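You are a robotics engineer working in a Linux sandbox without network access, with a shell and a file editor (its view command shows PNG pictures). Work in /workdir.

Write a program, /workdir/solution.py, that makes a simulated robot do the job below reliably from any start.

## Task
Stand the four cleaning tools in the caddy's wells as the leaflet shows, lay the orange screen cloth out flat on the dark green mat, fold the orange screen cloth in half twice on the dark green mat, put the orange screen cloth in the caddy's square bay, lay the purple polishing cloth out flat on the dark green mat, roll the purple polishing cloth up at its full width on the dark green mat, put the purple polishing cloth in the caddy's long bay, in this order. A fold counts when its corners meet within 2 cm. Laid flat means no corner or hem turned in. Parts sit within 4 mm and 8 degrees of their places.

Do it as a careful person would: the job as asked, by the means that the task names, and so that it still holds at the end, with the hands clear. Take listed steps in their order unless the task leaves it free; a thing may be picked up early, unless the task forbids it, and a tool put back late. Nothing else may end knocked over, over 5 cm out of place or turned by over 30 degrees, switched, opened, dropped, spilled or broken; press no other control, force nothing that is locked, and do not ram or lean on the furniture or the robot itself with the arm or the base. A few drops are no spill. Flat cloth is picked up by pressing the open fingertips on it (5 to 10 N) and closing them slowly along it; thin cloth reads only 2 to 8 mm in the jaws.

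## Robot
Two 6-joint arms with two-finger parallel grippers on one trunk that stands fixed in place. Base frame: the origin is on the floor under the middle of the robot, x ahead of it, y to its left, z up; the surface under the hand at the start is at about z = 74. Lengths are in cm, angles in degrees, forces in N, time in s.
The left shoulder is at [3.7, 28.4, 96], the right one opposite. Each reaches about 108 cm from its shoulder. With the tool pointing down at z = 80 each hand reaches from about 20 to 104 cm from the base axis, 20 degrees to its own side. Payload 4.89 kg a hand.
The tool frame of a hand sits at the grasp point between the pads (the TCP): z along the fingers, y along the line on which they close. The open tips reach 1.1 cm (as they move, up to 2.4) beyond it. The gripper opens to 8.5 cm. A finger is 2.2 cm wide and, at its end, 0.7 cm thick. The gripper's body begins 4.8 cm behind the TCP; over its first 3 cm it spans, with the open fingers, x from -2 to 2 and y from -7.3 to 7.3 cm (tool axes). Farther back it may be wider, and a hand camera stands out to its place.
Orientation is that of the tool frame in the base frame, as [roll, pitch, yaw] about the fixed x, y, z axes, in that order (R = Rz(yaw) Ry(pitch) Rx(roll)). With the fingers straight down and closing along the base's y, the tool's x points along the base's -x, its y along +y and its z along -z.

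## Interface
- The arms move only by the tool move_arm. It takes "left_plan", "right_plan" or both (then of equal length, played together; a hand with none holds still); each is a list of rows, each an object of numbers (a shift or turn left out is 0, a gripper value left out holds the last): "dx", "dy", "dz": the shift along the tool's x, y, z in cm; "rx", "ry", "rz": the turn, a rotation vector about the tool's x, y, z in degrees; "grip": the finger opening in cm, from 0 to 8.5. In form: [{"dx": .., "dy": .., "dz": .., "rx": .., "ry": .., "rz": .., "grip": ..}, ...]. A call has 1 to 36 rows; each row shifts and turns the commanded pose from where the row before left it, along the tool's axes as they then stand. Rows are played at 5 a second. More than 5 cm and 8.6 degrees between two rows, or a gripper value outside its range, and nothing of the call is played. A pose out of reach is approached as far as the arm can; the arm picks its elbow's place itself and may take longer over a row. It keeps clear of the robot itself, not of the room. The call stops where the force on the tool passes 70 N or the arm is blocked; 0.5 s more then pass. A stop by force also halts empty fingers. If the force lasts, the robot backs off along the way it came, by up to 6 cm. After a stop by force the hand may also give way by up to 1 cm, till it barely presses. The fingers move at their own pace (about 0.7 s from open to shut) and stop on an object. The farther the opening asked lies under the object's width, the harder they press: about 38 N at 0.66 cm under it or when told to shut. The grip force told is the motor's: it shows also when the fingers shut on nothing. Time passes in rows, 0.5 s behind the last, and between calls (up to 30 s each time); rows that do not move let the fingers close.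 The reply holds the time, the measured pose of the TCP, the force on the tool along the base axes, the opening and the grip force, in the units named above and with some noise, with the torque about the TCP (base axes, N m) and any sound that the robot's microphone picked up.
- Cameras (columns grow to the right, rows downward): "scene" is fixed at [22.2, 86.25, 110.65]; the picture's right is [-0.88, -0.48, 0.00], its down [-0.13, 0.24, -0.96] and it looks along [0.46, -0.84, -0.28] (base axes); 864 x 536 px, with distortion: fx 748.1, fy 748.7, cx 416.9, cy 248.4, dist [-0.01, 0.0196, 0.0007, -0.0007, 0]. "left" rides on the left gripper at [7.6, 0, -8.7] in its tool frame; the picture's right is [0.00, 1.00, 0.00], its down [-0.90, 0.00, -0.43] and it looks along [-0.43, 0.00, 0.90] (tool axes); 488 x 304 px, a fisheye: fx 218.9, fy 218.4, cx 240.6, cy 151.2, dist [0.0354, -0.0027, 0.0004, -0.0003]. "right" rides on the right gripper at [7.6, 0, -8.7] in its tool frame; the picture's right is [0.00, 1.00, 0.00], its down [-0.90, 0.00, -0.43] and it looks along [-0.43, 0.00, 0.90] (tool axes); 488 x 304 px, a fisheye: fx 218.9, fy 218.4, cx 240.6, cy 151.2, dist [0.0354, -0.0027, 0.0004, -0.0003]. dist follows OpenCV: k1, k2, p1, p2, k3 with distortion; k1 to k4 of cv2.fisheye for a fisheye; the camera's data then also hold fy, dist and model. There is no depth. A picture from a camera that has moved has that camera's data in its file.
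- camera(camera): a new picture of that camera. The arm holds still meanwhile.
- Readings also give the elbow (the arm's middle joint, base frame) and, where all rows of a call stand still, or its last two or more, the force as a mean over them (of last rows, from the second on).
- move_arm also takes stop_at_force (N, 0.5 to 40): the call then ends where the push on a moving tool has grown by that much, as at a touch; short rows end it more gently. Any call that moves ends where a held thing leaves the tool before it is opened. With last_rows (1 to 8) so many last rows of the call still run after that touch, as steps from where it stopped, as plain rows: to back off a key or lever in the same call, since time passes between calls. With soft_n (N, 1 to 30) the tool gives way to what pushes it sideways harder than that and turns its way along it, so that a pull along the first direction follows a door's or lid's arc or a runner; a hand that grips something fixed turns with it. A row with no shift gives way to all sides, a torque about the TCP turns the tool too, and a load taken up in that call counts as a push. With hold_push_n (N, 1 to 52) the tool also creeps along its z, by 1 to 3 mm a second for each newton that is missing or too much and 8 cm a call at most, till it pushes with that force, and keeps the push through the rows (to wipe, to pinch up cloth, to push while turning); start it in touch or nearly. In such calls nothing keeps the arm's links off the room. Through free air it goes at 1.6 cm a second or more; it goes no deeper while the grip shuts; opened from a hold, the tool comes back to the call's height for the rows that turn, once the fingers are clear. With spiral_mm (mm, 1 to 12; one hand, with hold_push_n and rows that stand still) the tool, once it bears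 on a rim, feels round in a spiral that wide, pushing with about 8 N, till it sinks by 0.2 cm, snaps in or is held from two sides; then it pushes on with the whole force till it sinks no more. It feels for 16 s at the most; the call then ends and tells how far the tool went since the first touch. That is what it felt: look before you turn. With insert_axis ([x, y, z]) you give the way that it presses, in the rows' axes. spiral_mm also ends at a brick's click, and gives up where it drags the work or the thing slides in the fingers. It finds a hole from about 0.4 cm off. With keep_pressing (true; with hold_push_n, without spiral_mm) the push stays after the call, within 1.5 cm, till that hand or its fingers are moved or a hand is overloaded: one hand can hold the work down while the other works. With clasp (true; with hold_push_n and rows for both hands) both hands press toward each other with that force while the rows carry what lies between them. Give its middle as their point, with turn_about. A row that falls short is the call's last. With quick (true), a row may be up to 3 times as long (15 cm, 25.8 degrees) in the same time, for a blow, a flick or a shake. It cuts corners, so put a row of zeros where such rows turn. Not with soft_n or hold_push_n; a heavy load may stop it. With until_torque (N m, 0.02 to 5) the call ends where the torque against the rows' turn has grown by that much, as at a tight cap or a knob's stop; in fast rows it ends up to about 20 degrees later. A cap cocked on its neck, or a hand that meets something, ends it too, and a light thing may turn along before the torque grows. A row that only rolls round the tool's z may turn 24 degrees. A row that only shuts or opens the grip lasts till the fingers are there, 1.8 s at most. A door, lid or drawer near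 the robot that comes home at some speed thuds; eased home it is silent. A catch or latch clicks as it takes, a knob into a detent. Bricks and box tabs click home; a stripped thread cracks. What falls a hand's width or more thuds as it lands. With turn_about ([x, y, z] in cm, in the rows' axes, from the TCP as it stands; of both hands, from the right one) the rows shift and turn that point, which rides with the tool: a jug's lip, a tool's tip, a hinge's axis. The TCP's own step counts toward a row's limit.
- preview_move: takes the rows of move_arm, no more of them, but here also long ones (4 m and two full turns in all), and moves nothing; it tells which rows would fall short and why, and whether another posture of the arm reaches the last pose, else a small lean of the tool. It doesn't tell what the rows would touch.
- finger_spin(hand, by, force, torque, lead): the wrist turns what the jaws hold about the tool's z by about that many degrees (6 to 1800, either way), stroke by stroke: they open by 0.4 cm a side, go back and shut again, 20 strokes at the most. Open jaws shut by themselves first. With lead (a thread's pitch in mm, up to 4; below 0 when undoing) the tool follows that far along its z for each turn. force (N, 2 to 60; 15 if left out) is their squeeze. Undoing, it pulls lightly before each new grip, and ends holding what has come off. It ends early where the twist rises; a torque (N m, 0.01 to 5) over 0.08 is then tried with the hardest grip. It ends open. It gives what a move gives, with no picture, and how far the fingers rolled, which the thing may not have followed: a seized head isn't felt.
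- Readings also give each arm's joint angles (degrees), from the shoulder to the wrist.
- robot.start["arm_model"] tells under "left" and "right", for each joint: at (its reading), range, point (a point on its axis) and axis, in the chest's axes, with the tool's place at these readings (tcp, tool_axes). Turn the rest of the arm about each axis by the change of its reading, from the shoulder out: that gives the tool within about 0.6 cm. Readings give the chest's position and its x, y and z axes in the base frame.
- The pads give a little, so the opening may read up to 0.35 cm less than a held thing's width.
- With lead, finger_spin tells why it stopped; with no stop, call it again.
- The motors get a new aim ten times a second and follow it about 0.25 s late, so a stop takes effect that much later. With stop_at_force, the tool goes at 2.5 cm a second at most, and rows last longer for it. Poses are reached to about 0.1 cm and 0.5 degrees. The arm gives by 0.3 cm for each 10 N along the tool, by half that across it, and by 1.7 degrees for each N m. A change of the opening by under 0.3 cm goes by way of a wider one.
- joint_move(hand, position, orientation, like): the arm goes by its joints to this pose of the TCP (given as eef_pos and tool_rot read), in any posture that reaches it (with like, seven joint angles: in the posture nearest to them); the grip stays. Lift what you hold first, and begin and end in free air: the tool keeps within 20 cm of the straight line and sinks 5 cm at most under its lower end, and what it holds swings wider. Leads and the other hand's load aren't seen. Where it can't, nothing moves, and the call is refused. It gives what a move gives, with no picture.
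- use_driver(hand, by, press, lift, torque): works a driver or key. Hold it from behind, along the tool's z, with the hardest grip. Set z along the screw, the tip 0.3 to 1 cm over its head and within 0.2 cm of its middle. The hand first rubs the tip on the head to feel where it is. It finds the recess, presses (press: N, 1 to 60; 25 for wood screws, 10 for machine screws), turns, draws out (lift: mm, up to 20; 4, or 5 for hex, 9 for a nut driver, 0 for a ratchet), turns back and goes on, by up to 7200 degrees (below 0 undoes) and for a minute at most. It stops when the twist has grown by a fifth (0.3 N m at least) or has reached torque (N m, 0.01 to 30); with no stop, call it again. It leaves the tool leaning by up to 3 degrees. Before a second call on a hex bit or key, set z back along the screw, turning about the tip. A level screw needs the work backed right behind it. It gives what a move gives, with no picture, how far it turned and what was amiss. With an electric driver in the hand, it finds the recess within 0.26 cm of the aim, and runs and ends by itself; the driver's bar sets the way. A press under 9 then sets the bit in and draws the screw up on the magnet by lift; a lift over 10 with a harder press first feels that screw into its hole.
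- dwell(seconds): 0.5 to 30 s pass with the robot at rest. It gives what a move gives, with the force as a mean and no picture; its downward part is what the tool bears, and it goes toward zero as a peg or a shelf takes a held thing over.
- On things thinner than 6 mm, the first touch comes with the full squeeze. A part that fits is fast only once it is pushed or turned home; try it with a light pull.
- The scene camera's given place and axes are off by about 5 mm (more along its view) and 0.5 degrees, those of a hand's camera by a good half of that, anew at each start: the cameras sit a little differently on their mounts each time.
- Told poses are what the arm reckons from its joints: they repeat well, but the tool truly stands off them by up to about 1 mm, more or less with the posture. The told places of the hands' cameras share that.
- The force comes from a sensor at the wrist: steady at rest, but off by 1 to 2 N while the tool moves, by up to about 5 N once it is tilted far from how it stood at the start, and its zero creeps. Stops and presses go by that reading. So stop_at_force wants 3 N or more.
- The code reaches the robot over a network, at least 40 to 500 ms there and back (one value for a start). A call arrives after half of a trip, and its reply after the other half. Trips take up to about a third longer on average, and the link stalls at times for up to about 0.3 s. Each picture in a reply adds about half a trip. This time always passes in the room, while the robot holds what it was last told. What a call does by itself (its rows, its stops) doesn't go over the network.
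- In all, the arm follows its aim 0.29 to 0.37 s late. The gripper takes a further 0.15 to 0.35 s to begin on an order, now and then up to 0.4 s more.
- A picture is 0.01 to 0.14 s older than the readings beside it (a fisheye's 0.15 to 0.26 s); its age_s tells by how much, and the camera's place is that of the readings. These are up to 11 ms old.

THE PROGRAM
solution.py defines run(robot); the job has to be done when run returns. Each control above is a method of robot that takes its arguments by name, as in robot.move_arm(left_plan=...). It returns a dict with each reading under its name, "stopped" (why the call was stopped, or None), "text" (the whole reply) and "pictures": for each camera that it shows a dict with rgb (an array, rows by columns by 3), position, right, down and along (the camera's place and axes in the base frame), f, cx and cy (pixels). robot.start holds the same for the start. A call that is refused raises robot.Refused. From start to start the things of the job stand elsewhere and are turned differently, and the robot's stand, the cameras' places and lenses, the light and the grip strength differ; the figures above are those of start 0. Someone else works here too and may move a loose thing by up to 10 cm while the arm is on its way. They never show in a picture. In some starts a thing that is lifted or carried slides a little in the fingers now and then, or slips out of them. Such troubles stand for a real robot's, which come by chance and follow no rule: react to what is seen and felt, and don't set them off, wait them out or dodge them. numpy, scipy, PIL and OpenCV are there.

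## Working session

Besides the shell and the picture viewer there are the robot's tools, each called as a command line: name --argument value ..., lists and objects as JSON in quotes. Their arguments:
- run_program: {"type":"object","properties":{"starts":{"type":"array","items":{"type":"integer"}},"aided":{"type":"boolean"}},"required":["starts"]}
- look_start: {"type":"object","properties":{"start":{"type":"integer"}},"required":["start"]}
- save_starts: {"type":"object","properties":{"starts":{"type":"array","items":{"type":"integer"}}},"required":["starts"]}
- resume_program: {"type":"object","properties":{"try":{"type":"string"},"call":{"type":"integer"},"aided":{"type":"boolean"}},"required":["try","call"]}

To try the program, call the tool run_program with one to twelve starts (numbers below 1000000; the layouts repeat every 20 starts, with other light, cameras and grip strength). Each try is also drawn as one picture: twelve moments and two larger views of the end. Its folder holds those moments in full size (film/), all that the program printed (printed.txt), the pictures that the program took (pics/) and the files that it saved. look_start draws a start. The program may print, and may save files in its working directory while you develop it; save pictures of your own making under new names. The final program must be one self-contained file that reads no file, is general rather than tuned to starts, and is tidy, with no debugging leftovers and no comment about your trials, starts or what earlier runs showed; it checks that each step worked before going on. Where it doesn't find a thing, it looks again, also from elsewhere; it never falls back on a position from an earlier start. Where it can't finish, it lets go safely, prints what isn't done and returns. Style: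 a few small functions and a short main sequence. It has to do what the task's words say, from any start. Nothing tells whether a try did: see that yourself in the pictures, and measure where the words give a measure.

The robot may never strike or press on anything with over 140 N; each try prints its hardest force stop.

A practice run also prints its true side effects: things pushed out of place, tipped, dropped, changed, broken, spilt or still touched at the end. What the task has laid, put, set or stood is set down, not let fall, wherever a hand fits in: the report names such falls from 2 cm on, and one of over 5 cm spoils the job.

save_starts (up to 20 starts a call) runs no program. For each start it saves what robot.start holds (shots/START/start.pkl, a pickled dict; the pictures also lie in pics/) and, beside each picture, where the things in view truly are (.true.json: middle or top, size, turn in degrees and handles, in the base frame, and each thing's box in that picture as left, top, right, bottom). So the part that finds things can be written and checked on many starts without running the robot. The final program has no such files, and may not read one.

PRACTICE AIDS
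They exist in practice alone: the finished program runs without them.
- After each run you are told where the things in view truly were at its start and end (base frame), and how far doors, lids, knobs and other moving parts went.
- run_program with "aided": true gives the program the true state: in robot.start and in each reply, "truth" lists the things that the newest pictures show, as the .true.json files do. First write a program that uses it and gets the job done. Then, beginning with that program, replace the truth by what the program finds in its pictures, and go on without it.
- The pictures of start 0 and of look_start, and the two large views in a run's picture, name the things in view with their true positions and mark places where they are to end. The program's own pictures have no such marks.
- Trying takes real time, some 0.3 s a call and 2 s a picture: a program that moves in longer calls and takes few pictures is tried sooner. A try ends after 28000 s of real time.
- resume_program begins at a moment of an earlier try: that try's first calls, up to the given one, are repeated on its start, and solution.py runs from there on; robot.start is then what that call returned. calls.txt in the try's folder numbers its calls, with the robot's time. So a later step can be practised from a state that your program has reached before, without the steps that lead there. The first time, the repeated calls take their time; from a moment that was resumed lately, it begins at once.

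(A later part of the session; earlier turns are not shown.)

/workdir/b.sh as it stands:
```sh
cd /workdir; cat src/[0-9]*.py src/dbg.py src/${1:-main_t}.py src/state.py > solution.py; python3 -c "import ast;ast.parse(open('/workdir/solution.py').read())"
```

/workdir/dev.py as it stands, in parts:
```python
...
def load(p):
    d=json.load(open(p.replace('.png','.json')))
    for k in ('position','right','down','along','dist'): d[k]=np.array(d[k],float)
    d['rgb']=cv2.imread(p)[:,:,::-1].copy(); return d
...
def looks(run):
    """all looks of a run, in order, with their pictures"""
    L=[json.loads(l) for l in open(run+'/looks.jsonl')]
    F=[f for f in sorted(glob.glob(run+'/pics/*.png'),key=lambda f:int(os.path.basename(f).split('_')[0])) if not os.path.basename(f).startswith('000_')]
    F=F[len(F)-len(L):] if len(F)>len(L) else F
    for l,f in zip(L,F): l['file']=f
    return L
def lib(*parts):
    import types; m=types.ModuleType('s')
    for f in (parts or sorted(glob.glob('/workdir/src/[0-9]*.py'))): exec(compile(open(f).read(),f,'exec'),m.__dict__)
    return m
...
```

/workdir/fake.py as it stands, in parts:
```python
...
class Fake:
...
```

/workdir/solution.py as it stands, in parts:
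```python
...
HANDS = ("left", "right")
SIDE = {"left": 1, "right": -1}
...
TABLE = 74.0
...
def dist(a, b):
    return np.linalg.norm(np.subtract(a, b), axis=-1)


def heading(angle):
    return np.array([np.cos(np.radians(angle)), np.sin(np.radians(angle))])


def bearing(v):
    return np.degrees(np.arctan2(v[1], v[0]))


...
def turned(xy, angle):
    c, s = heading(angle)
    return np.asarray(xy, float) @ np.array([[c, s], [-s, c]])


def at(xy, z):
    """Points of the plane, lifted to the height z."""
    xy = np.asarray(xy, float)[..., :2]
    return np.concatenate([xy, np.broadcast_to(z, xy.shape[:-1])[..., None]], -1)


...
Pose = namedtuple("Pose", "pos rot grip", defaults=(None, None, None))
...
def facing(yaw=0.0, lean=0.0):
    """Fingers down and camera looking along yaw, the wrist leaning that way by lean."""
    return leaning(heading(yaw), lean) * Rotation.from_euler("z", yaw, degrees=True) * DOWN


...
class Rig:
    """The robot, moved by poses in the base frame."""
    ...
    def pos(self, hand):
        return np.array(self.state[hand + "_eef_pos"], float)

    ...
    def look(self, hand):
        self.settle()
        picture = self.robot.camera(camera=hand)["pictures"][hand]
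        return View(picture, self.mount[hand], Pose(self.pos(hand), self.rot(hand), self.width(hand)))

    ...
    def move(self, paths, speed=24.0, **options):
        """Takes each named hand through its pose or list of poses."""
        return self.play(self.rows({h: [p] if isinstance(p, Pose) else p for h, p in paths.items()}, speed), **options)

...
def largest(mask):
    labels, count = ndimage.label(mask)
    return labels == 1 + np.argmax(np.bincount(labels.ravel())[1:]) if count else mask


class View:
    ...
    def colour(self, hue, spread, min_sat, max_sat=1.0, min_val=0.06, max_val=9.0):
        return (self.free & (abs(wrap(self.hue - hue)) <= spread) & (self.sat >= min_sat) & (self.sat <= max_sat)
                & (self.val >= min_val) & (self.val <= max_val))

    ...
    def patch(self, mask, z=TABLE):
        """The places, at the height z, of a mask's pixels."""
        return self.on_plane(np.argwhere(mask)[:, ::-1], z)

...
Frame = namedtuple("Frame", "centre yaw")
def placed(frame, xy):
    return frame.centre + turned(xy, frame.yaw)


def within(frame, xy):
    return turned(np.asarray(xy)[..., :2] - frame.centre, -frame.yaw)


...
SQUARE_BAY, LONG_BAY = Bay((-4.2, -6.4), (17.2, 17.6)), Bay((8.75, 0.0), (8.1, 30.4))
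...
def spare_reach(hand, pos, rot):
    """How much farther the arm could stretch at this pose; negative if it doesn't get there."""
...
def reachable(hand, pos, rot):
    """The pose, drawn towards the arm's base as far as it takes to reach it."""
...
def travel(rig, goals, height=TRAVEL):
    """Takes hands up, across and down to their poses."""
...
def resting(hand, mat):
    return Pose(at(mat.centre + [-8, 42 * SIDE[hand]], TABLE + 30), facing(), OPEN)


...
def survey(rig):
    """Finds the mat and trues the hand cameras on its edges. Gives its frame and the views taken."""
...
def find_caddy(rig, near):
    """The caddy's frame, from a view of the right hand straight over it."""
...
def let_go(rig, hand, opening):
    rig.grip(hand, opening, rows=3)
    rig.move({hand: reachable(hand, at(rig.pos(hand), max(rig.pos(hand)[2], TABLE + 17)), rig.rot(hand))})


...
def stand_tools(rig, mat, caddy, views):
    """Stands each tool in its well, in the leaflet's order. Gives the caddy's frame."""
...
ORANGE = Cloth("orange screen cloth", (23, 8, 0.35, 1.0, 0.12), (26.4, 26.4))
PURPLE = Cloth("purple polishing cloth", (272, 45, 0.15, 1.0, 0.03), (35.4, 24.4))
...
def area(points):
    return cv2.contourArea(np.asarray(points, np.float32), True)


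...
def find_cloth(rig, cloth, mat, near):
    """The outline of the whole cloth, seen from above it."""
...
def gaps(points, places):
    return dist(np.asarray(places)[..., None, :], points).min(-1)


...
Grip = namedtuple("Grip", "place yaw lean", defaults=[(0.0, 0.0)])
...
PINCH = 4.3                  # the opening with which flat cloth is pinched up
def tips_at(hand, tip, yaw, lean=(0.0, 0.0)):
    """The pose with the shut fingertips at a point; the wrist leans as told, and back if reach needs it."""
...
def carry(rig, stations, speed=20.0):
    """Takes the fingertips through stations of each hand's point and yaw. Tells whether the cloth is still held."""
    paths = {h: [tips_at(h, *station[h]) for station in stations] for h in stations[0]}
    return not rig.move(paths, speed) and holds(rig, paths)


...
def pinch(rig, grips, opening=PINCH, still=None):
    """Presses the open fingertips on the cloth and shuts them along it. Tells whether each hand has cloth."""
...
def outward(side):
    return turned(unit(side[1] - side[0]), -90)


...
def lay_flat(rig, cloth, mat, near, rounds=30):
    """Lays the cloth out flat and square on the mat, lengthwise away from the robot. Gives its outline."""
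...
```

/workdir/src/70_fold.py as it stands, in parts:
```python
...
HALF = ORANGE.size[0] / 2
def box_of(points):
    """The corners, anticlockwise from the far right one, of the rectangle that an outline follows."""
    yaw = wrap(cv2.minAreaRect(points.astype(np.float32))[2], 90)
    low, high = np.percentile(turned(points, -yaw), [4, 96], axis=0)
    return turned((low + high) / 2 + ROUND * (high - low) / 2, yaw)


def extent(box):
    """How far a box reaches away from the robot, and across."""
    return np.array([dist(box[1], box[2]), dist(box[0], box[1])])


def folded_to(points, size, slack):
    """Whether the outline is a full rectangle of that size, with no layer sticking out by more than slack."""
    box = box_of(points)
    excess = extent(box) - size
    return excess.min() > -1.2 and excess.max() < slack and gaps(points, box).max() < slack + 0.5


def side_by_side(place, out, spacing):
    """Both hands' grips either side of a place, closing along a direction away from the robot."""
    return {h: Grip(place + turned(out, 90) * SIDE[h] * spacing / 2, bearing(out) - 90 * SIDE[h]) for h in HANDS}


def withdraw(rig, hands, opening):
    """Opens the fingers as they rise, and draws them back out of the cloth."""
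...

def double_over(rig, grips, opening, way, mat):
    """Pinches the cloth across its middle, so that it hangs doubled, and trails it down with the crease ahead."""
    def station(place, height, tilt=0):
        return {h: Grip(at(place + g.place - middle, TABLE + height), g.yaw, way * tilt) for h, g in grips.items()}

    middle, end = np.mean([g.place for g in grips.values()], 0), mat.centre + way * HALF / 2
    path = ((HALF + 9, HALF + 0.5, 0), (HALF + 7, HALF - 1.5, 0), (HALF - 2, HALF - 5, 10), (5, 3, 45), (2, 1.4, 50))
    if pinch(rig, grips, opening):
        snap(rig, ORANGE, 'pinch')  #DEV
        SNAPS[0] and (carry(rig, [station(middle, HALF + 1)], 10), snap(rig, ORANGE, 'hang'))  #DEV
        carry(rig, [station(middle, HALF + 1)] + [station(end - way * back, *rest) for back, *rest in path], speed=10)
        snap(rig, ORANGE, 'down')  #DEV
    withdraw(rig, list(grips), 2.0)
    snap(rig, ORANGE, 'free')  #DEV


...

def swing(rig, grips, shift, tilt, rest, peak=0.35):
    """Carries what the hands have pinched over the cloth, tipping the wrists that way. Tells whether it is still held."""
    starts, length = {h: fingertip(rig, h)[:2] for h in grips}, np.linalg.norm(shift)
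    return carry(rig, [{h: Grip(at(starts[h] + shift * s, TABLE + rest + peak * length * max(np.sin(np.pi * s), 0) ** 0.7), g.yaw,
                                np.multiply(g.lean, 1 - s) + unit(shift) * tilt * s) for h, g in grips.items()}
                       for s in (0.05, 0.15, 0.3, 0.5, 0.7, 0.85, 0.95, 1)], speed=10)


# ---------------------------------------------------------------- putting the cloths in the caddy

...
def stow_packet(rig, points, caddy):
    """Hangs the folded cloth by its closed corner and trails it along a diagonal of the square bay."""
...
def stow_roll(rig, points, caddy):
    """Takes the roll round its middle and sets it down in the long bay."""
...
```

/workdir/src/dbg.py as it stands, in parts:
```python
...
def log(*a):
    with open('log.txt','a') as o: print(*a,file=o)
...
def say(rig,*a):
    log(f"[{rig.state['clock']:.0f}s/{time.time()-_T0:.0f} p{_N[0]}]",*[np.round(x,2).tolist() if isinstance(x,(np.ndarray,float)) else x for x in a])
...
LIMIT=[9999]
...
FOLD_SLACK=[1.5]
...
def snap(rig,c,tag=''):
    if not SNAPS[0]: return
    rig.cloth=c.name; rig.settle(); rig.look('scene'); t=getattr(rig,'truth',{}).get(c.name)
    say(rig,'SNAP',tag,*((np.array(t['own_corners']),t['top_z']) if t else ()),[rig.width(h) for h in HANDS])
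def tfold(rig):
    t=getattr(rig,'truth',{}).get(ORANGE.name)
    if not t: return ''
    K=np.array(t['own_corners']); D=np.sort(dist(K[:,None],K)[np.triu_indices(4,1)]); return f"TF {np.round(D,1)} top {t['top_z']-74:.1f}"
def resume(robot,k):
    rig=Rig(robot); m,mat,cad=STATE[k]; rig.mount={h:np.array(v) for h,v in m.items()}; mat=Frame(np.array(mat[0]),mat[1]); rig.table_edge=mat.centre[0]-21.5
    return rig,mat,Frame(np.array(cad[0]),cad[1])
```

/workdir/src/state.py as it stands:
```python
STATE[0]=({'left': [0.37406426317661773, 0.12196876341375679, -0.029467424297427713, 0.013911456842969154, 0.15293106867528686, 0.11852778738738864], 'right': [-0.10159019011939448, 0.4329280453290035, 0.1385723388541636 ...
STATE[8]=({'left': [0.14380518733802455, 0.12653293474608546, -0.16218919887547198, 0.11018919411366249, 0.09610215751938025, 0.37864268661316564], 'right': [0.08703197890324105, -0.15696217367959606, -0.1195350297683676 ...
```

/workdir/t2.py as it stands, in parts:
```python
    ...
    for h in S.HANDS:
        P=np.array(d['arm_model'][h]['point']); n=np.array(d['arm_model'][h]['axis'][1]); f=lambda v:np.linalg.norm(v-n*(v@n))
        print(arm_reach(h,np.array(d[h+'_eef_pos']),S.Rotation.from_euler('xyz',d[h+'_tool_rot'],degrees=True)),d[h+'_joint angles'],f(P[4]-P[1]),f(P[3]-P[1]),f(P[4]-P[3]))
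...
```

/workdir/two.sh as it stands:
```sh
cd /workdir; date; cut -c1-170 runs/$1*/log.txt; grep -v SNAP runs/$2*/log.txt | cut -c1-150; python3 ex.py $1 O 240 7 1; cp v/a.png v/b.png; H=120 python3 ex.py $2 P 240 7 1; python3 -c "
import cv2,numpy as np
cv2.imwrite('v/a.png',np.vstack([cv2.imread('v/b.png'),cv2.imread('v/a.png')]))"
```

```bash
sh /workdir/two.sh 026 027
```

```text
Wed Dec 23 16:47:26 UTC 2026
[574s/10 p1] touch [0.25, 0.27]
[585s/36 p1] pinched [0.4, 0.21] [0.14, 0.14]
[608s/78 p3] SNAP half [[67.3, 19.7, 75.3], [67.1, -5.8, 75.6], [65.5, -6.1, 75.3], [67.1, 19.8, 75.1]] 75.7 [8.53, 8.53]
[614s/84 p3] touch [0.29]
[624s/129 p3] pinched [0.4] [0.19]
[626s/136 p4] SNAP pinch [[67.3, 17.4, 75.3], [66.1, -3.6, 74.6], [66.2, -4.9, 75.0], [67.1, 17.6, 75.2]] 77.5 [0.4, 8.53]
[630s/152 p5] SNAP hang [[67.4, 6.0, 75.2], [66.7, 2.4, 80.3], [65.5, 2.7, 77.0], [65.9, 5.6, 74.8]] 90.5 [0.36, 8.53]
[637s/177 p6] SNAP down [[66.7, -1.1, 74.1], [65.9, 3.8, 75.3], [65.0, 0.6, 75.3], [66.0, -1.5, 74.1]] 77.1 [0.36, 8.53]
[644s/187 p7] SNAP free [[66.7, -1.1, 74.1], [65.9, 3.7, 75.3], [65.0, 0.6, 75.2], [66.0, -1.5, 74.1]] 76.6 [1.95, 8.53]
[661s/214 p8] 2 0.45 0 1.2 z 0.52 0.94 f 1.9 -0.75
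[665s/223 p9] SNAP 0.45 [[66.6, -1.1, 74.1], [66.3, 3.7, 75.3], [65.0, 0.6, 75.2], [66.0, -1.5, 74.1]] 76.0 [7.52, 8.53]
[675s/238 p9] 2.5 0.25 0 1.2 z 0.55 0.77 f 1.36 -0.19
[679s/247 p10] SNAP 0.25 [[66.7, -1.1, 74.1], [66.4, 3.7, 75.2], [65.1, 0.5, 75.2], [66.0, -1.5, 74.1]] 76.0 [7.52, 8.53]
[689s/265 p10] 3 0.1 0 1.2 z 0.58 0.64 f 2.19 0.75
[693s/273 p11] SNAP 0.1 [[66.7, -1.1, 74.1], [66.4, 3.0, 75.3], [65.2, 0.4, 75.3], [66.0, -1.5, 74.1]] 75.9 [7.52, 8.53]
[703s/291 p11] 7 0.15 0 1.2 z 0.52 0.62 f 1.66 0.27
[707s/300 p12] SNAP 0.15 [[66.7, -1.1, 74.1], [66.5, 1.9, 74.9], [65.2, 0.4, 75.3], [66.0, -1.5, 74.1]] 75.6 [7.52, 8.53]
[717s/317 p12] 7 0.06 0 1.2 z 0.5 0.53 f 1.93 1.54
[721s/325 p13] SNAP 0.06 [[66.6, -1.3, 74.1], [66.2, 0.8, 75.2], [64.9, -0.2, 75.6], [65.9, -1.6, 74.1]] 76.0 [7.52, 8.53]
[731s/343 p13] 7 0 0 1.2 z 0.48 0.48 f 1.88 1.91
[735s/350 p14] SNAP 0 [[66.5, -1.9, 74.1], [66.0, -0.1, 75.3], [64.8, -1.1, 75.6], [65.8, -2.4, 74.1]] 75.9 [7.52, 8.53]
[744s/364 p14] 4 0.1 10 0 z 1.31 1.33 f 1.65 1.11
[748s/371 p15] SNAP 0.1 [[66.5, -1.9, 74.1], [66.1, 0.4, 75.0], [64.8, -0.9, 75.5], [65.8, -2.4, 74.1]] 76.0 [7.52, 8.53]
[758s/385 p15] 7 0.05 -10 0 z 0.52 0.55 f 1.34 0.87
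[762s/393 p16] SNAP 0.05 [[66.5, -1.9, 74.1], [65.5, -0.2, 75.2], [64.6, -1.2, 75.5], [65.8, -2.4, 74.1]] 75.8 [7.52, 8.53]
[772s/408 p16] 7 0.06 0 -1.5 z 0.49 0.52 f 2.2 1.16
[777s/417 p17] SNAP 0.06 [[66.5, -1.9, 74.1], [65.7, 1.1, 74.8], [64.8, -0.1, 75.2], [65.8, -2.4, 74.1]] 75.7 [7.52, 8.53]
[689s/9 p1] touch [0.26, 0.21]
[699s/35 p1] pinched [0.28, 0.28] [0.15, 0.1]
[711s/58 p4] ends [48.31, 79.32] [48.35, 79.65]
[715s/62 p4] touch [0.27, 0.29]
[726s/95 p4] pinched [0.32, 0.24] [0.14, 0.06]
[739s/122 p7] ends [48.62, 74.86] [48.76, 75.52]
[743s/129 p7] touch [0.41, 0.39]
[762s/189 p7] pinched [0.28, 0.21] [0.15, 0.1]
[777s/228 p12] ends [48.58, 71.25] [48.68, 71.2]
[781s/234 p12] touch [0.54, 0.5]
[793s/271 p12] pinched [0.63, 0.59] [0.42, 0.17]
[808s/316 p17] ends [48.56, 66.47] [48.7, 66.76]
[813s/324 p17] touch [0.49, 0.53]
[822s/369 p17] pinched [0.24, 0.28] [0.14, 0.11]
[835s/401 p20] ends [48.27, 61.37] [48.7, 61.68]
[839s/411 p20] touch [0.5, 0.47]
[847s/451 p20] pinched [0.73, 0.73] [0.75, 0.54]
[860s/496 p23] ends [46.11, 55.5] [46.91, 55.93]
[864s/503 p23] touch [1.11, 1.05]
[874s/552 p23] pinched [0.24, 0.73] [0.13, 0.17]
   STOP 876.0 stopped in row 4 (right hand): the held thing left the tool; the commanded pose is now the measured one
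[885s/577 p26] ends [46.21, 55.25] [46.75, 55.43]
[889s/583 p26] touch [0.48, 0.46]
[900s/629 p26] pinched [0.24, 0.32] [0.14, 0.25]
[913s/668 p29] ends [41.48, 51.2] [42.55, 52.84]
```

View /workdir/v/a.png

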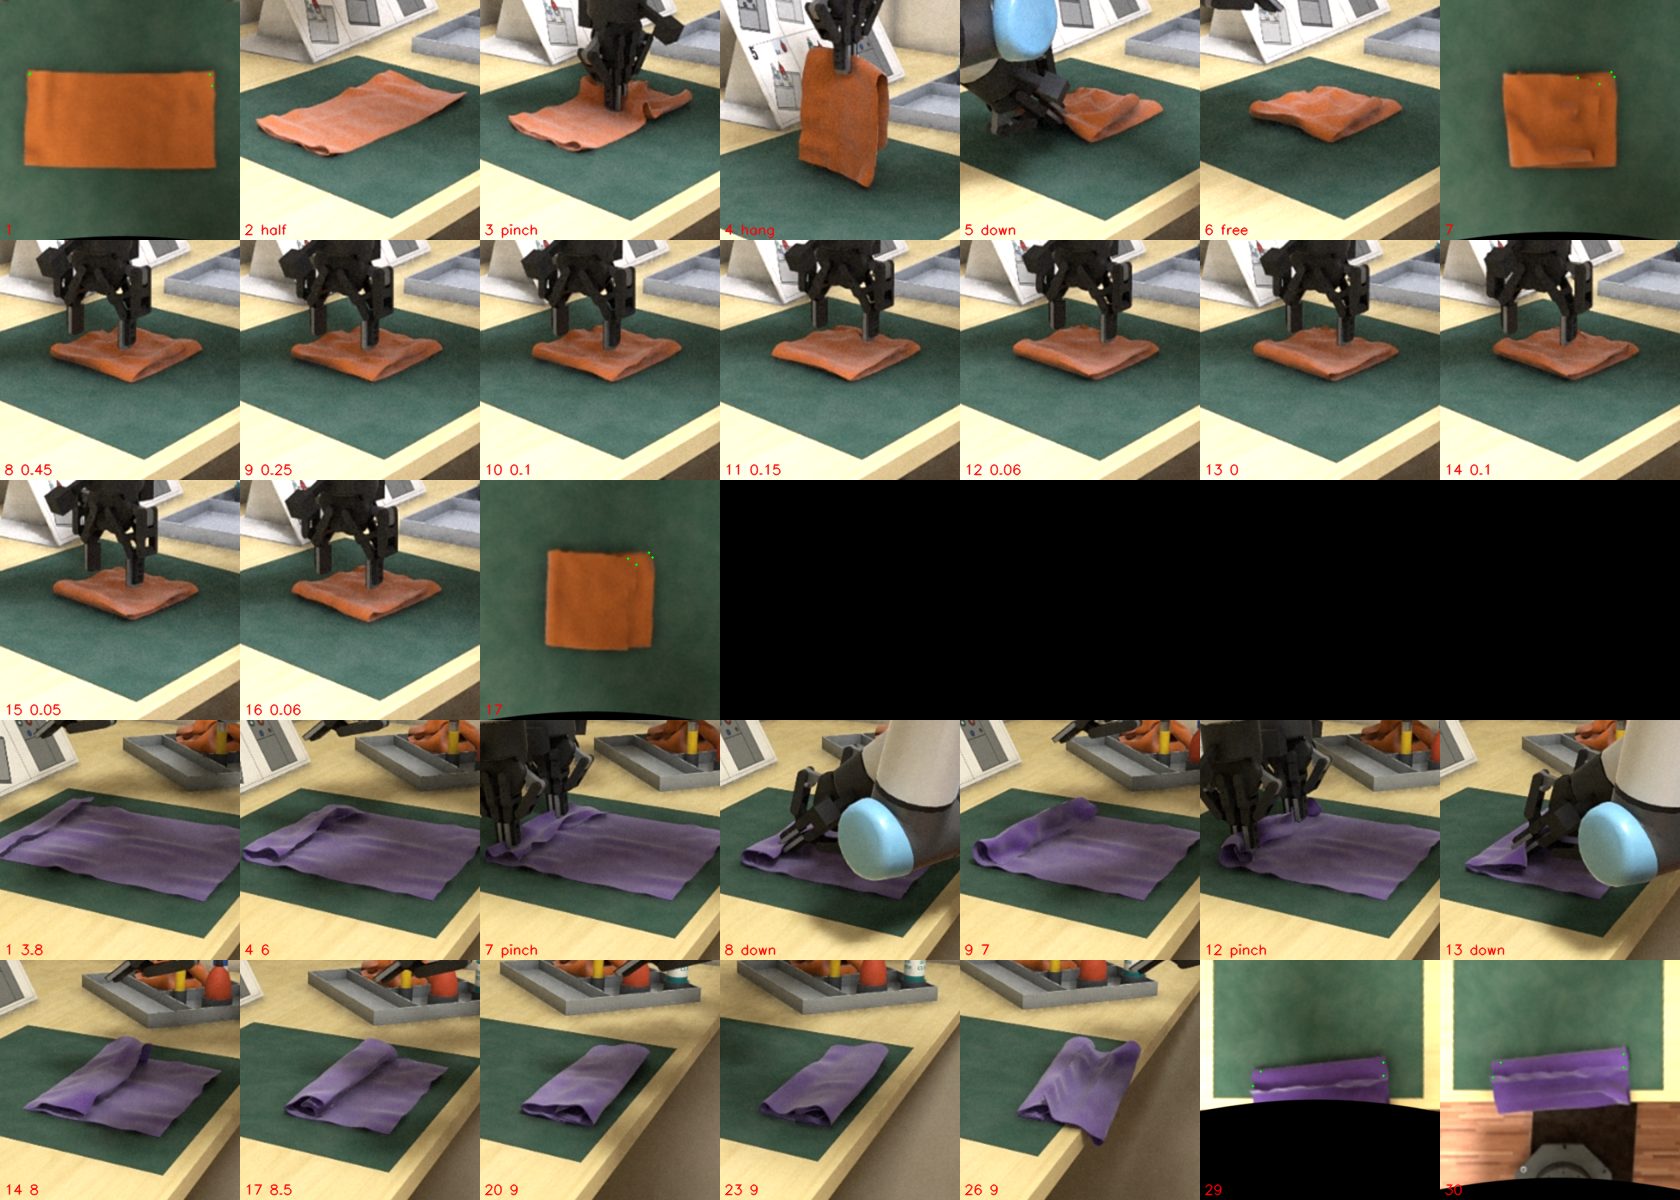

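```bash
cd /workdir && ls runs | tail -4; grep SNAP runs/027*/log.txt | cut -c1-150; H=75 python3 ex.py 027 P 330 5 1 20
```

```text
024_start8
025_start0
026_start8
027_start0
[707s/53 p2] SNAP 3.8 [[48.3, 13.6, 74.1], [48.5, -10.8, 74.1], [75.3, -10.0, 75.7], [75.1, 13.9, 75.2]] 75.7 [2.45, 2.48]
[735s/117 p5] SNAP 6 [[48.7, 13.6, 74.1], [48.9, -10.8, 74.1], [67.0, -8.8, 75.0], [71.9, 12.2, 74.3]] 76.4 [2.73, 2.76]
[763s/195 p8] SNAP pinch [[48.7, 13.6, 74.1], [48.9, -10.8, 74.1], [66.9, -9.2, 75.1], [72.2, 11.9, 74.2]] 76.1 [0.28, 0.21]
[767s/214 p9] SNAP down [[48.7, 13.6, 74.1], [48.9, -10.8, 74.1], [66.7, -9.7, 74.2], [67.6, 11.9, 76.1]] 76.9 [0.24, 0.21]
[773s/223 p10] SNAP 7 [[48.7, 13.6, 74.1], [48.9, -10.8, 74.1], [66.7, -9.7, 74.3], [71.1, 12.2, 75.9]] 77.8 [2.9, 2.9]
[794s/278 p13] SNAP pinch [[48.7, 13.6, 74.1], [48.9, -10.8, 74.1], [69.4, -10.0, 74.3], [69.5, 12.0, 76.8]] 77.2 [0.63, 0.59]
[799s/299 p14] SNAP down [[48.7, 13.6, 74.1], [48.9, -10.8, 74.1], [61.7, -10.0, 75.4], [59.4, 11.6, 76.2]] 77.9 [0.35, 0.38]
[805s/311 p15] SNAP 8 [[48.7, 13.6, 74.1], [48.9, -10.8, 74.1], [62.5, -9.9, 77.0], [59.3, 11.5, 75.3]] 77.2 [3.08, 3.11]
[831s/395 p18] SNAP 8.5 [[48.3, 13.5, 74.1], [48.7, -10.9, 74.1], [58.8, -9.9, 75.5], [57.7, 12.2, 74.4]] 76.9 [3.33, 3.33]
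[856s/491 p21] SNAP 9 [[50.1, 13.9, 74.1], [49.9, -10.4, 74.1], [51.3, -9.9, 74.9], [51.3, 12.4, 74.6]] 76.5 [3.46, 3.53]
[882s/569 p24] SNAP 9 [[50.9, 14.2, 74.1], [49.6, -10.4, 74.1], [50.9, -9.9, 75.0], [50.9, 12.5, 74.6]] 76.5 [3.71, 3.67]
[909s/661 p27] SNAP 9 [[47.7, 13.8, 77.3], [49.6, -10.2, 76.0], [52.0, -10.2, 74.8], [50.4, 12.4, 74.5]] 77.3 [3.92, 3.88]
```

View /workdir/v/a.png

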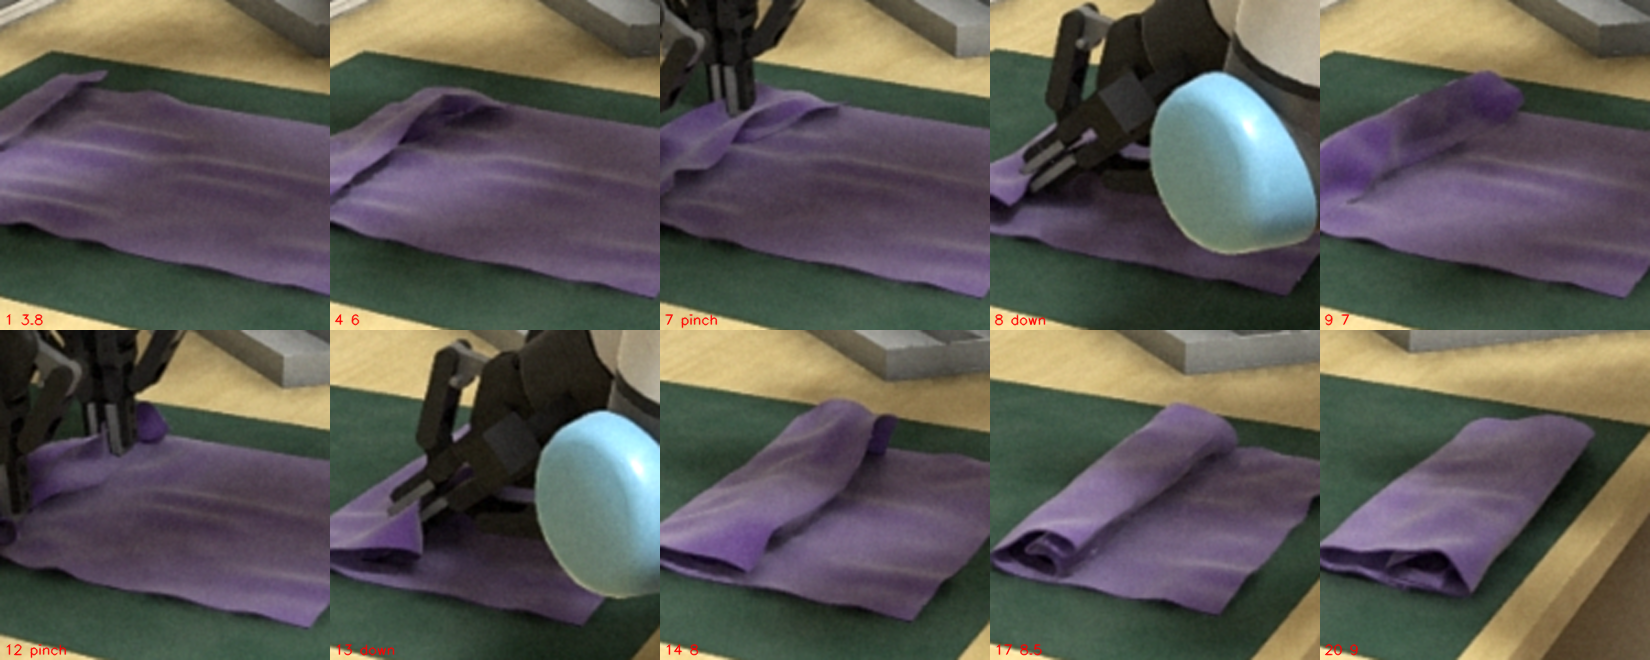

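```bash
cd /workdir && python3 - <<'E'
import pickle
d=pickle.load(open('shots/0/start.pkl','rb')); m=d['arm_model']['left']
print([(j['at'],j['range']) for j in (m['joints'] if 'joints' in m else m)])
s=open('src/70_fold.py').read()
a=s.index('def double_over'); b=s.index('def swing')
s=s[:a]+'''def double_over(rig, grips, opening, way, mat, turn=0.0, sag=np.zeros(2)):
    """Pinches the cloth across its middle, so that it hangs doubled, turns it and trails it down, the crease ahead."""
    def station(place, height, tilt=0, angle=turn):
        return {h: Grip(at(place + turned(g.place - middle, angle), TABLE + height), g.yaw + angle,
                        turned(way * tilt + g.lean + sag, angle)) for h, g in grips.items()}

    middle, ahead, hang = np.mean([g.place for g in grips.values()], 0), turned(way, turn), HALF + 3.5 * sag.any()
    end = mat.centre + ahead * hang / 2
    path = ((hang + 9, hang + 0.5, 0), (hang + 7, hang - 1.5, 0), (hang - 2, hang - 5, 10), (5, 3, 45 - 12 * sag.any()), (2, 1.4, 50 - 12 * sag.any()))
    if pinch(rig, grips, opening):
        snap(rig, ORANGE, 'pinch')  #DEV
        carry(rig, [station(middle, hang + 1, 0, turn * s) for s in np.linspace(0, 1, 5)], speed=10)
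        snap(rig, ORANGE, 'hang')  #DEV
        carry(rig, [station(end - ahead * back, *rest) for back, *rest in path], speed=10)
    withdraw(rig, list(grips), 2.0)


def fold_twice(rig, points, mat):
    """Folds the flat cloth in half and in half again. Gives the packet's outline, or None if it is untidy."""
    for size, spacing, opening, turn in (((2 * HALF, HALF), 17, PINCH, -60), ((HALF, HALF), 10.2, VAR['open'], -30)):
        box = box_of(points)
        if VAR['apex'] and size[0] == HALF:
            side = outward(box[1:3])
            double_over(rig, {"left": Grip(box[1:3].mean(0) - side * 2.4, bearing(-side))}, opening, outward(box[2:]), mat, 15, -side * 33)
        else:
            double_over(rig, side_by_side(box.mean(0), outward(box[:2]), spacing), opening, outward(box[2:]), mat, turn)
        points = find_cloth(rig, ORANGE, mat, mat.centre)
        say(rig, 'ACT', 'folded', extent(box_of(points)), gaps(points, box_of(points)), tfold(rig))  #DEV
        if not folded_to(points, size, FOLD_SLACK[0]):
            return None
    return points


'''+s[b:]
s=s.replace('''    return {h: Grip(place + turned(out, 90) * SIDE[h] * spacing / 2, bearing(out) - 90 * SIDE[h]) for h in HANDS}''',
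'''    aside = {h: turned(out, 90 * SIDE[h]) for h in HANDS}
    return {h: Grip(place + aside[h] * spacing / 2, bearing(out) - 90 * SIDE[h], aside[h] * max(14.2 - spacing, 0)) for h in HANDS}''')
a=s.index('# ---------------------------------------------------------------- putting')
s=s[:a]+'''def roll_ends(rig, rear, out):
    """Looks down with both hands. Gives their grips on the roll's far side, and the cloth's length from there."""
    rig.move({h: tips_at(h, at(g.place - out * 5, TABLE + 13), g.yaw)._replace(grip=8) for h, g in rear.items()})
    grips, lengths = dict(rear), []
    for hand, grip in rear.items():
        view = rig.look(hand)
        seen = within(Frame(grip.place, bearing(out)), view.patch(largest(view.colour(*PURPLE.colour))))
        along = seen[abs(seen[:, 1]) < 2.5, 0]
        near, far = np.percentile(along, [0.5, 99.5]) if len(along) else (0, 0)
        grips[hand] = grip._replace(place=grip.place + out * far)
        lengths.append(far - near)
    say(rig, 'ends', np.array(lengths), np.array([g.place[0] for g in grips.values()]))  #DEV
    return grips, max(lengths)


def roll_up(rig, points, mat):
    """Turns the far hem in, then turns the roll over and over towards the robot. Gives its outline, or None."""
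    box = box_of(points)
    out, rolled = outward(box[:2]), 0.0
    rear = side_by_side(box[:2].mean(0), out, 14.2)
    for _ in range(11):
        inset, opening = VAR['roll'][:2] if rolled > 2 else (2.1, 3.8)
        grips = {h: Grip(g.place - out * inset, g.yaw, out * min(rolled / 14, 1) * VAR['roll'][2]) for h, g in rear.items()}
        if pinch(rig, grips, opening):
            if rolled > 15:
                rig.move({h: Pose(rig.pos(h) + at(out * 2, 0.4)) for h in HANDS}, speed=6)
            shift = np.interp(np.mean([rig.width(h) for h in HANDS]), [0.3, 0.6], VAR['roll'][3:]) if rolled > 2 else 4.2
            swing(rig, grips, -out * min(shift, 5.5 + rolled / 8), 56, 1.5 + rolled / 25)
        withdraw(rig, HANDS, 2.5 + rolled / 25)
        snap(rig, PURPLE, 'flip')  #DEV
        rear, length = roll_ends(rig, rear, out)
        rolled = PURPLE.size[0] - length
        if length < 8:
            break
    points = find_cloth(rig, PURPLE, mat, mat.centre)
    thickness, width = extent(box_of(points))
    say(rig, 'ACT', 'rolled', float(thickness), float(width))  #DEV
    return points if thickness < 8 and width > PURPLE.size[1] - 2 else None


'''+s[a:]
open('src/70_fold.py','w').write(s)
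E
cat >> src/dbg.py <<'E'
VAR={'open':7.5,'apex':0,'roll':(1.6,4.4,8,7.5,5)}
CAD=[(68.2,-45,48),(79.8,-43.9,26),(73.5,-53.9,-83),(65,-50.5,-11),(78.3,-47,3),(81.5,-47.1,-174),(56.6,-46.6,-126),(61,-35.4,-109),(62.7,-36.7,-172),(72.6,-38.5,42),(77.5,-52,75),(78.9,-41,-127),(73.7,-50.7,-88),(70.4,-39.9,13),(67,-48.9,-104),(67,-50.6,-172),(59.9,-47.3,106),(67.1,-54,70),(72.4,-34.1,-95),(57.8,-54,-96)]
def which(caddy): return int(np.argmin(dist(np.array(CAD)*[1,1,.3],[*caddy.centre,caddy.yaw*.3])))
E
cat > src/main_f.py <<'E'
def guarded(f):
    try: f()
    except Exception:
        import traceback; log('CRASH',traceback.format_exc())
def main(robot):
    rig=Rig(robot); FOLD_SLACK[0]=4
    mat,views=survey(rig); rig.table_edge=mat.centre[0]-21.5
    travel(rig, {"left": resting("left", mat)})
    caddy = find_caddy(rig, mat.centre + [3, -47]); k=which(caddy)
    VAR.update(open=(7.5,6,6)[k%3],apex=k%3==2,roll=[(1.6,4.4,8,7.5,5),(1.1,3.5,8,7.2,5.8),(1.4,4.4,22,7.5,5.3)][k//3%3 if k<9 else k%3]); say(rig,k,VAR)
    caddy=stand_tools(rig,mat,caddy,views); say(rig,'TOOLS done')
    pickle.dump((rig.mount,tuple(mat),tuple(caddy)),open('state.pkl','wb'))
    def orange():
        LIMIT[0]=rig.state['clock']+480
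        P=lay_flat(rig,ORANGE,mat,mat.centre+[-7,33]); say(rig,'FLAT',area(P)/np.prod(ORANGE.size))
        if area(P)>0.9*np.prod(ORANGE.size): P=fold_twice(rig,P,mat)
        if P is None: P=find_cloth(rig,ORANGE,mat,mat.centre)
        travel(rig,{'left':resting('left',mat)})
        if area(P)<260: say(rig,'STOWED',stow_packet(rig,P,caddy))
        else:
            pinch(rig,{'right':Grip(P.mean(0),0)},7)
            travel(rig,{'right':reachable('right',at(placed(caddy,SQUARE_BAY.middle),TABLE+8),facing())},TABLE+34); let_go(rig,'right',8.5)
    def purple():
        LIMIT[0]=max(rig.state['clock']+380,1150)
        P=lay_flat(rig,PURPLE,mat,mat.centre+[16,32]); say(rig,'FLAT',area(P)/np.prod(PURPLE.size))
        if area(P)<0.88*np.prod(PURPLE.size) or np.ptp(P[:,0])<30: return
        P=roll_up(rig,P,mat)
        if P is None: P=find_cloth(rig,PURPLE,mat,mat.centre)
        travel(rig,{'left':resting('left',mat)})
        if extent(box_of(P))[0]<11: say(rig,'STOWED',stow_roll(rig,P,caddy))
    guarded(orange); guarded(purple)
E
cat > t1.py <<'E'
from dev import *
from fake import Fake
S=lib('solution.py'); S.log=lambda *a:print(*a[1:3],end=' | ') if a[1] in('ACT','tail','next') else 0
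S.snap=lambda *a:0; S.FOLD_SLACK[0]=99
def sp(rig): print(min(S.spare_reach(h,p,r) for h,p,r,g in rig.robot.trace))
L=looks('runs/013_start8'); rig,mat,cad=S.resume(Fake(),8); it=iter([35,37,39,39,41,42,43,46,47,48,48,48]+[48]*50)
S.Rig.look=lambda self,h: None if h=='scene' else view(S,L[next(it)])
P=S.lay_flat(rig,S.ORANGE,mat,mat.centre+[-7,30]); sp(rig)
for ap in 0,1: S.VAR['apex']=ap; rig,mat,cad=S.resume(Fake(),8); S.fold_twice(rig,P,mat); sp(rig)
S.stow_roll(rig,P,cad); S.stow_packet(rig,P,cad)
L=looks('runs/013_start0'); it=iter([52]*60); rig,mat,cad=S.resume(Fake(),0)
S.roll_up(rig,S.find_cloth(rig,S.PURPLE,mat,mat.centre),mat); sp(rig)
# reach over the range of mats
for c in ((54.8,-8),(54.8,12),(74.8,2),(74.8,7),(69.8,-3),(64.8,-8)):
    mat=S.Frame(np.array(c),0); r=[]
    for out,span,turn in ((0,17,-60),(30,10.2,-30)):
        rig=S.Rig(Fake()); rig.table_edge=33; o=S.heading(out); S.double_over(rig,S.side_by_side(mat.centre,o,span),5,-o,mat,turn); r.append(min(S.spare_reach(h,p,r_) for h,p,r_,g in rig.robot.trace))
    print(c,np.round(r,1))
E
sh b.sh main_f && python3 t1.py
```

```text
ACT open | tail 48.19 | next 29.38 | ACT lay | ACT drag | ACT smooth | ACT drag | ACT smooth | ACT lay | 0.6728755017911681
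ACT folded | ACT folded | 9.45743911997151
ACT folded | ACT folded | 9.45743911997151
ACT bay | ACT bay | Traceback (most recent call last):
  File "<stdin>", line 3, in <module>
TypeError: string indices must be integers, not 'str'
Traceback (most recent call last):
  File "/workdir/t1.py", line 12, in <module>
    S.roll_up(rig,S.find_cloth(rig,S.PURPLE,mat,mat.centre),mat); sp(rig)
    ^^^^^^^^^
AttributeError: module 's' has no attribute 'roll_up'
```

```bash
cd /workdir && python3 - <<'E'
s=open('src/70_fold.py').read()
a=s.index('def double_over'); b=s.index('def swing')
s=s[:a]+'''def double_over(rig, grips, opening, way, mat, turn=0.0, sag=np.zeros(2)):
    """Pinches the cloth across its middle, so that it hangs doubled, turns it and trails it down, the crease ahead."""
    def station(place, height, tilt=0, angle=turn):
        return {h: Grip(at(place + turned(g.place - middle, angle), TABLE + height), g.yaw + angle,
                        turned(way * tilt + g.lean + sag, angle)) for h, g in grips.items()}

    middle, ahead, hang = np.mean([g.place for g in grips.values()], 0), turned(way, turn), HALF + 3.5 * sag.any()
    end = mat.centre + ahead * hang / 2
    path = ((hang + 9, hang + 0.5, 0), (hang + 7, hang - 1.5, 0), (hang - 2, hang - 5, 10), (5, 3, 45 - 12 * sag.any()), (2, 1.4, 50 - 12 * sag.any()))
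    if pinch(rig, grips, opening):
        snap(rig, ORANGE, 'pinch')  #DEV
        carry(rig, [station(middle, hang + 1, 0, turn * s) for s in np.linspace(0, 1, 5)], speed=10)
        snap(rig, ORANGE, 'hang')  #DEV
        carry(rig, [station(end - ahead * back, *rest) for back, *rest in path], speed=10)
    withdraw(rig, list(grips), 2.0)


def fold_twice(rig, points, mat):
    """Folds the flat cloth in half and in half again. Gives the packet's outline, or None if it is untidy."""
    for size, spacing, opening, turn in (((2 * HALF, HALF), 17, PINCH, -60), ((HALF, HALF), 10.2, VAR['open'], -30)):
        box = box_of(points)
        if VAR['apex'] and size[0] == HALF:
            side = outward(box[1:3])
            double_over(rig, {"left": Grip(box[1:3].mean(0) - side * 2.4, bearing(-side))}, opening, outward(box[2:]), mat, 15, -side * 33)
        else:
            double_over(rig, side_by_side(box.mean(0), outward(box[:2]), spacing), opening, outward(box[2:]), mat, turn)
        points = find_cloth(rig, ORANGE, mat, mat.centre)
        say(rig, 'ACT', 'folded', extent(box_of(points)), gaps(points, box_of(points)), tfold(rig))  #DEV
        if not folded_to(points, size, FOLD_SLACK[0]):
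            return None
    return points


'''+s[b:]
s=s.replace('''    return {h: Grip(place + turned(out, 90) * SIDE[h] * spacing / 2, bearing(out) - 90 * SIDE[h]) for h in HANDS}''',
'''    aside = {h: turned(out, 90 * SIDE[h]) for h in HANDS}
    return {h: Grip(place + aside[h] * spacing / 2, bearing(out) - 90 * SIDE[h], aside[h] * max(14.2 - spacing, 0)) for h in HANDS}''')
a=s.index('# ---------------------------------------------------------------- putting')
s=s[:a]+'''def roll_ends(rig, rear, out):
    """Looks down with both hands. Gives their grips on the roll's far side, and the cloth's length from there."""
    rig.move({h: tips_at(h, at(g.place - out * 5, TABLE + 13), g.yaw)._replace(grip=8) for h, g in rear.items()})
    grips, lengths = dict(rear), []
    for hand, grip in rear.items():
        view = rig.look(hand)
        seen = within(Frame(grip.place, bearing(out)), view.patch(largest(view.colour(*PURPLE.colour))))
        along = seen[abs(seen[:, 1]) < 2.5, 0]
        near, far = np.percentile(along, [0.5, 99.5]) if len(along) else (0, 0)
        grips[hand] = grip._replace(place=grip.place + out * far)
        lengths.append(far - near)
    say(rig, 'ends', np.array(lengths), np.array([g.place[0] for g in grips.values()]))  #DEV
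    return grips, max(lengths)


def roll_up(rig, points, mat):
    """Turns the far hem in, then turns the roll over and over towards the robot. Gives its outline, or None."""
    box = box_of(points)
    out, rolled = outward(box[:2]), 0.0
    rear = side_by_side(box[:2].mean(0), out, 14.2)
    for _ in range(11):
        inset, opening = VAR['roll'][:2] if rolled > 2 else (2.1, 3.8)
        grips = {h: Grip(g.place - out * inset, g.yaw, out * min(rolled / 14, 1) * VAR['roll'][2]) for h, g in rear.items()}
        if pinch(rig, grips, opening):
            if rolled > 15:
                rig.move({h: Pose(rig.pos(h) + at(out * 2, 0.4)) for h in HANDS}, speed=6)
            shift = np.interp(np.mean([rig.width(h) for h in HANDS]), [0.3, 0.6], VAR['roll'][3:]) if rolled > 2 else 4.2
            swing(rig, grips, -out * min(shift, 5.5 + rolled / 8), 56, 1.5 + rolled / 25)
        withdraw(rig, HANDS, 2.5 + rolled / 25)
        snap(rig, PURPLE, 'flip')  #DEV
        rear, length = roll_ends(rig, rear, out)
        rolled = PURPLE.size[0] - length
        if length < 8 or rear["left"].place[0] < mat.centre[0] - 9:
            break
    points = find_cloth(rig, PURPLE, mat, mat.centre)
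    thickness, width = extent(box_of(points))
    say(rig, 'ACT', 'rolled', float(thickness), float(width))  #DEV
    return points if thickness < 8 and width > PURPLE.size[1] - 2 else None


'''+s[a:]
open('src/70_fold.py','w').write(s)
E
python3 -c "
import pickle
print(str(pickle.load(open('shots/0/start.pkl','rb'))['arm_model']['left'])[:1300])"; sh b.sh main_f && python3 t1.py
```

```text
{'at': [9.67, 12.43, 0.0, 92.21, 104.67, 89.99, 9.69], 'range': [[-170.0, 170.0], [-95.0, 112.0], [0.0, 0.0], [2.0, 164.0], [-66.0, 273.0], [-170.0, 170.0], [-175.0, 175.0]], 'point': [[6.0, 42.0, 0.0], [3.68, 28.4, 0.0], [3.68, 28.4, 0.0], [14.9, 39.77, 41.5], [52.29, 33.41, 31.6], [50.16, 20.89, 31.6], [60.02, 19.2, 21.61]], 'axis': [[0.0, 0.0, -1.0], [0.1679, 0.9858, 0.0], [0.0, 0.0, 0.0], [0.1679, 0.9858, 0.0], [-0.1679, -0.9858, 0.0], [0.9858, -0.1679, 0.0006], [-0.0005, 0.0003, 1.0]], 'slides': [False, False, False, False, False, False, False], 'tcp': [60.03, 19.2, 7.4], 'tool_axes': [[-1.0, -0.0004, -0.0005], [-0.0004, 1.0, -0.0003], [0.0005, -0.0003, -1.0]]}
ACT open | tail 48.19 | next 29.38 | ACT lay | ACT drag | ACT smooth | ACT drag | ACT smooth | ACT lay | 0.6728755017911681
ACT folded | ACT folded | 7.6416286434261735
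ACT folded | ACT folded | 1.6452923957222936
ACT bay | ACT bay | ACT rolled | 6.0666604533576844
(54.8, -8) [ 2.5 12.1]
(54.8, 12) [9.8 9.9]
(74.8, 2) [1.  0.6]
(74.8, 7) [0.7 0.7]
(69.8, -3) [0.8 1.7]
(64.8, -8) [0.8 3.8]
```

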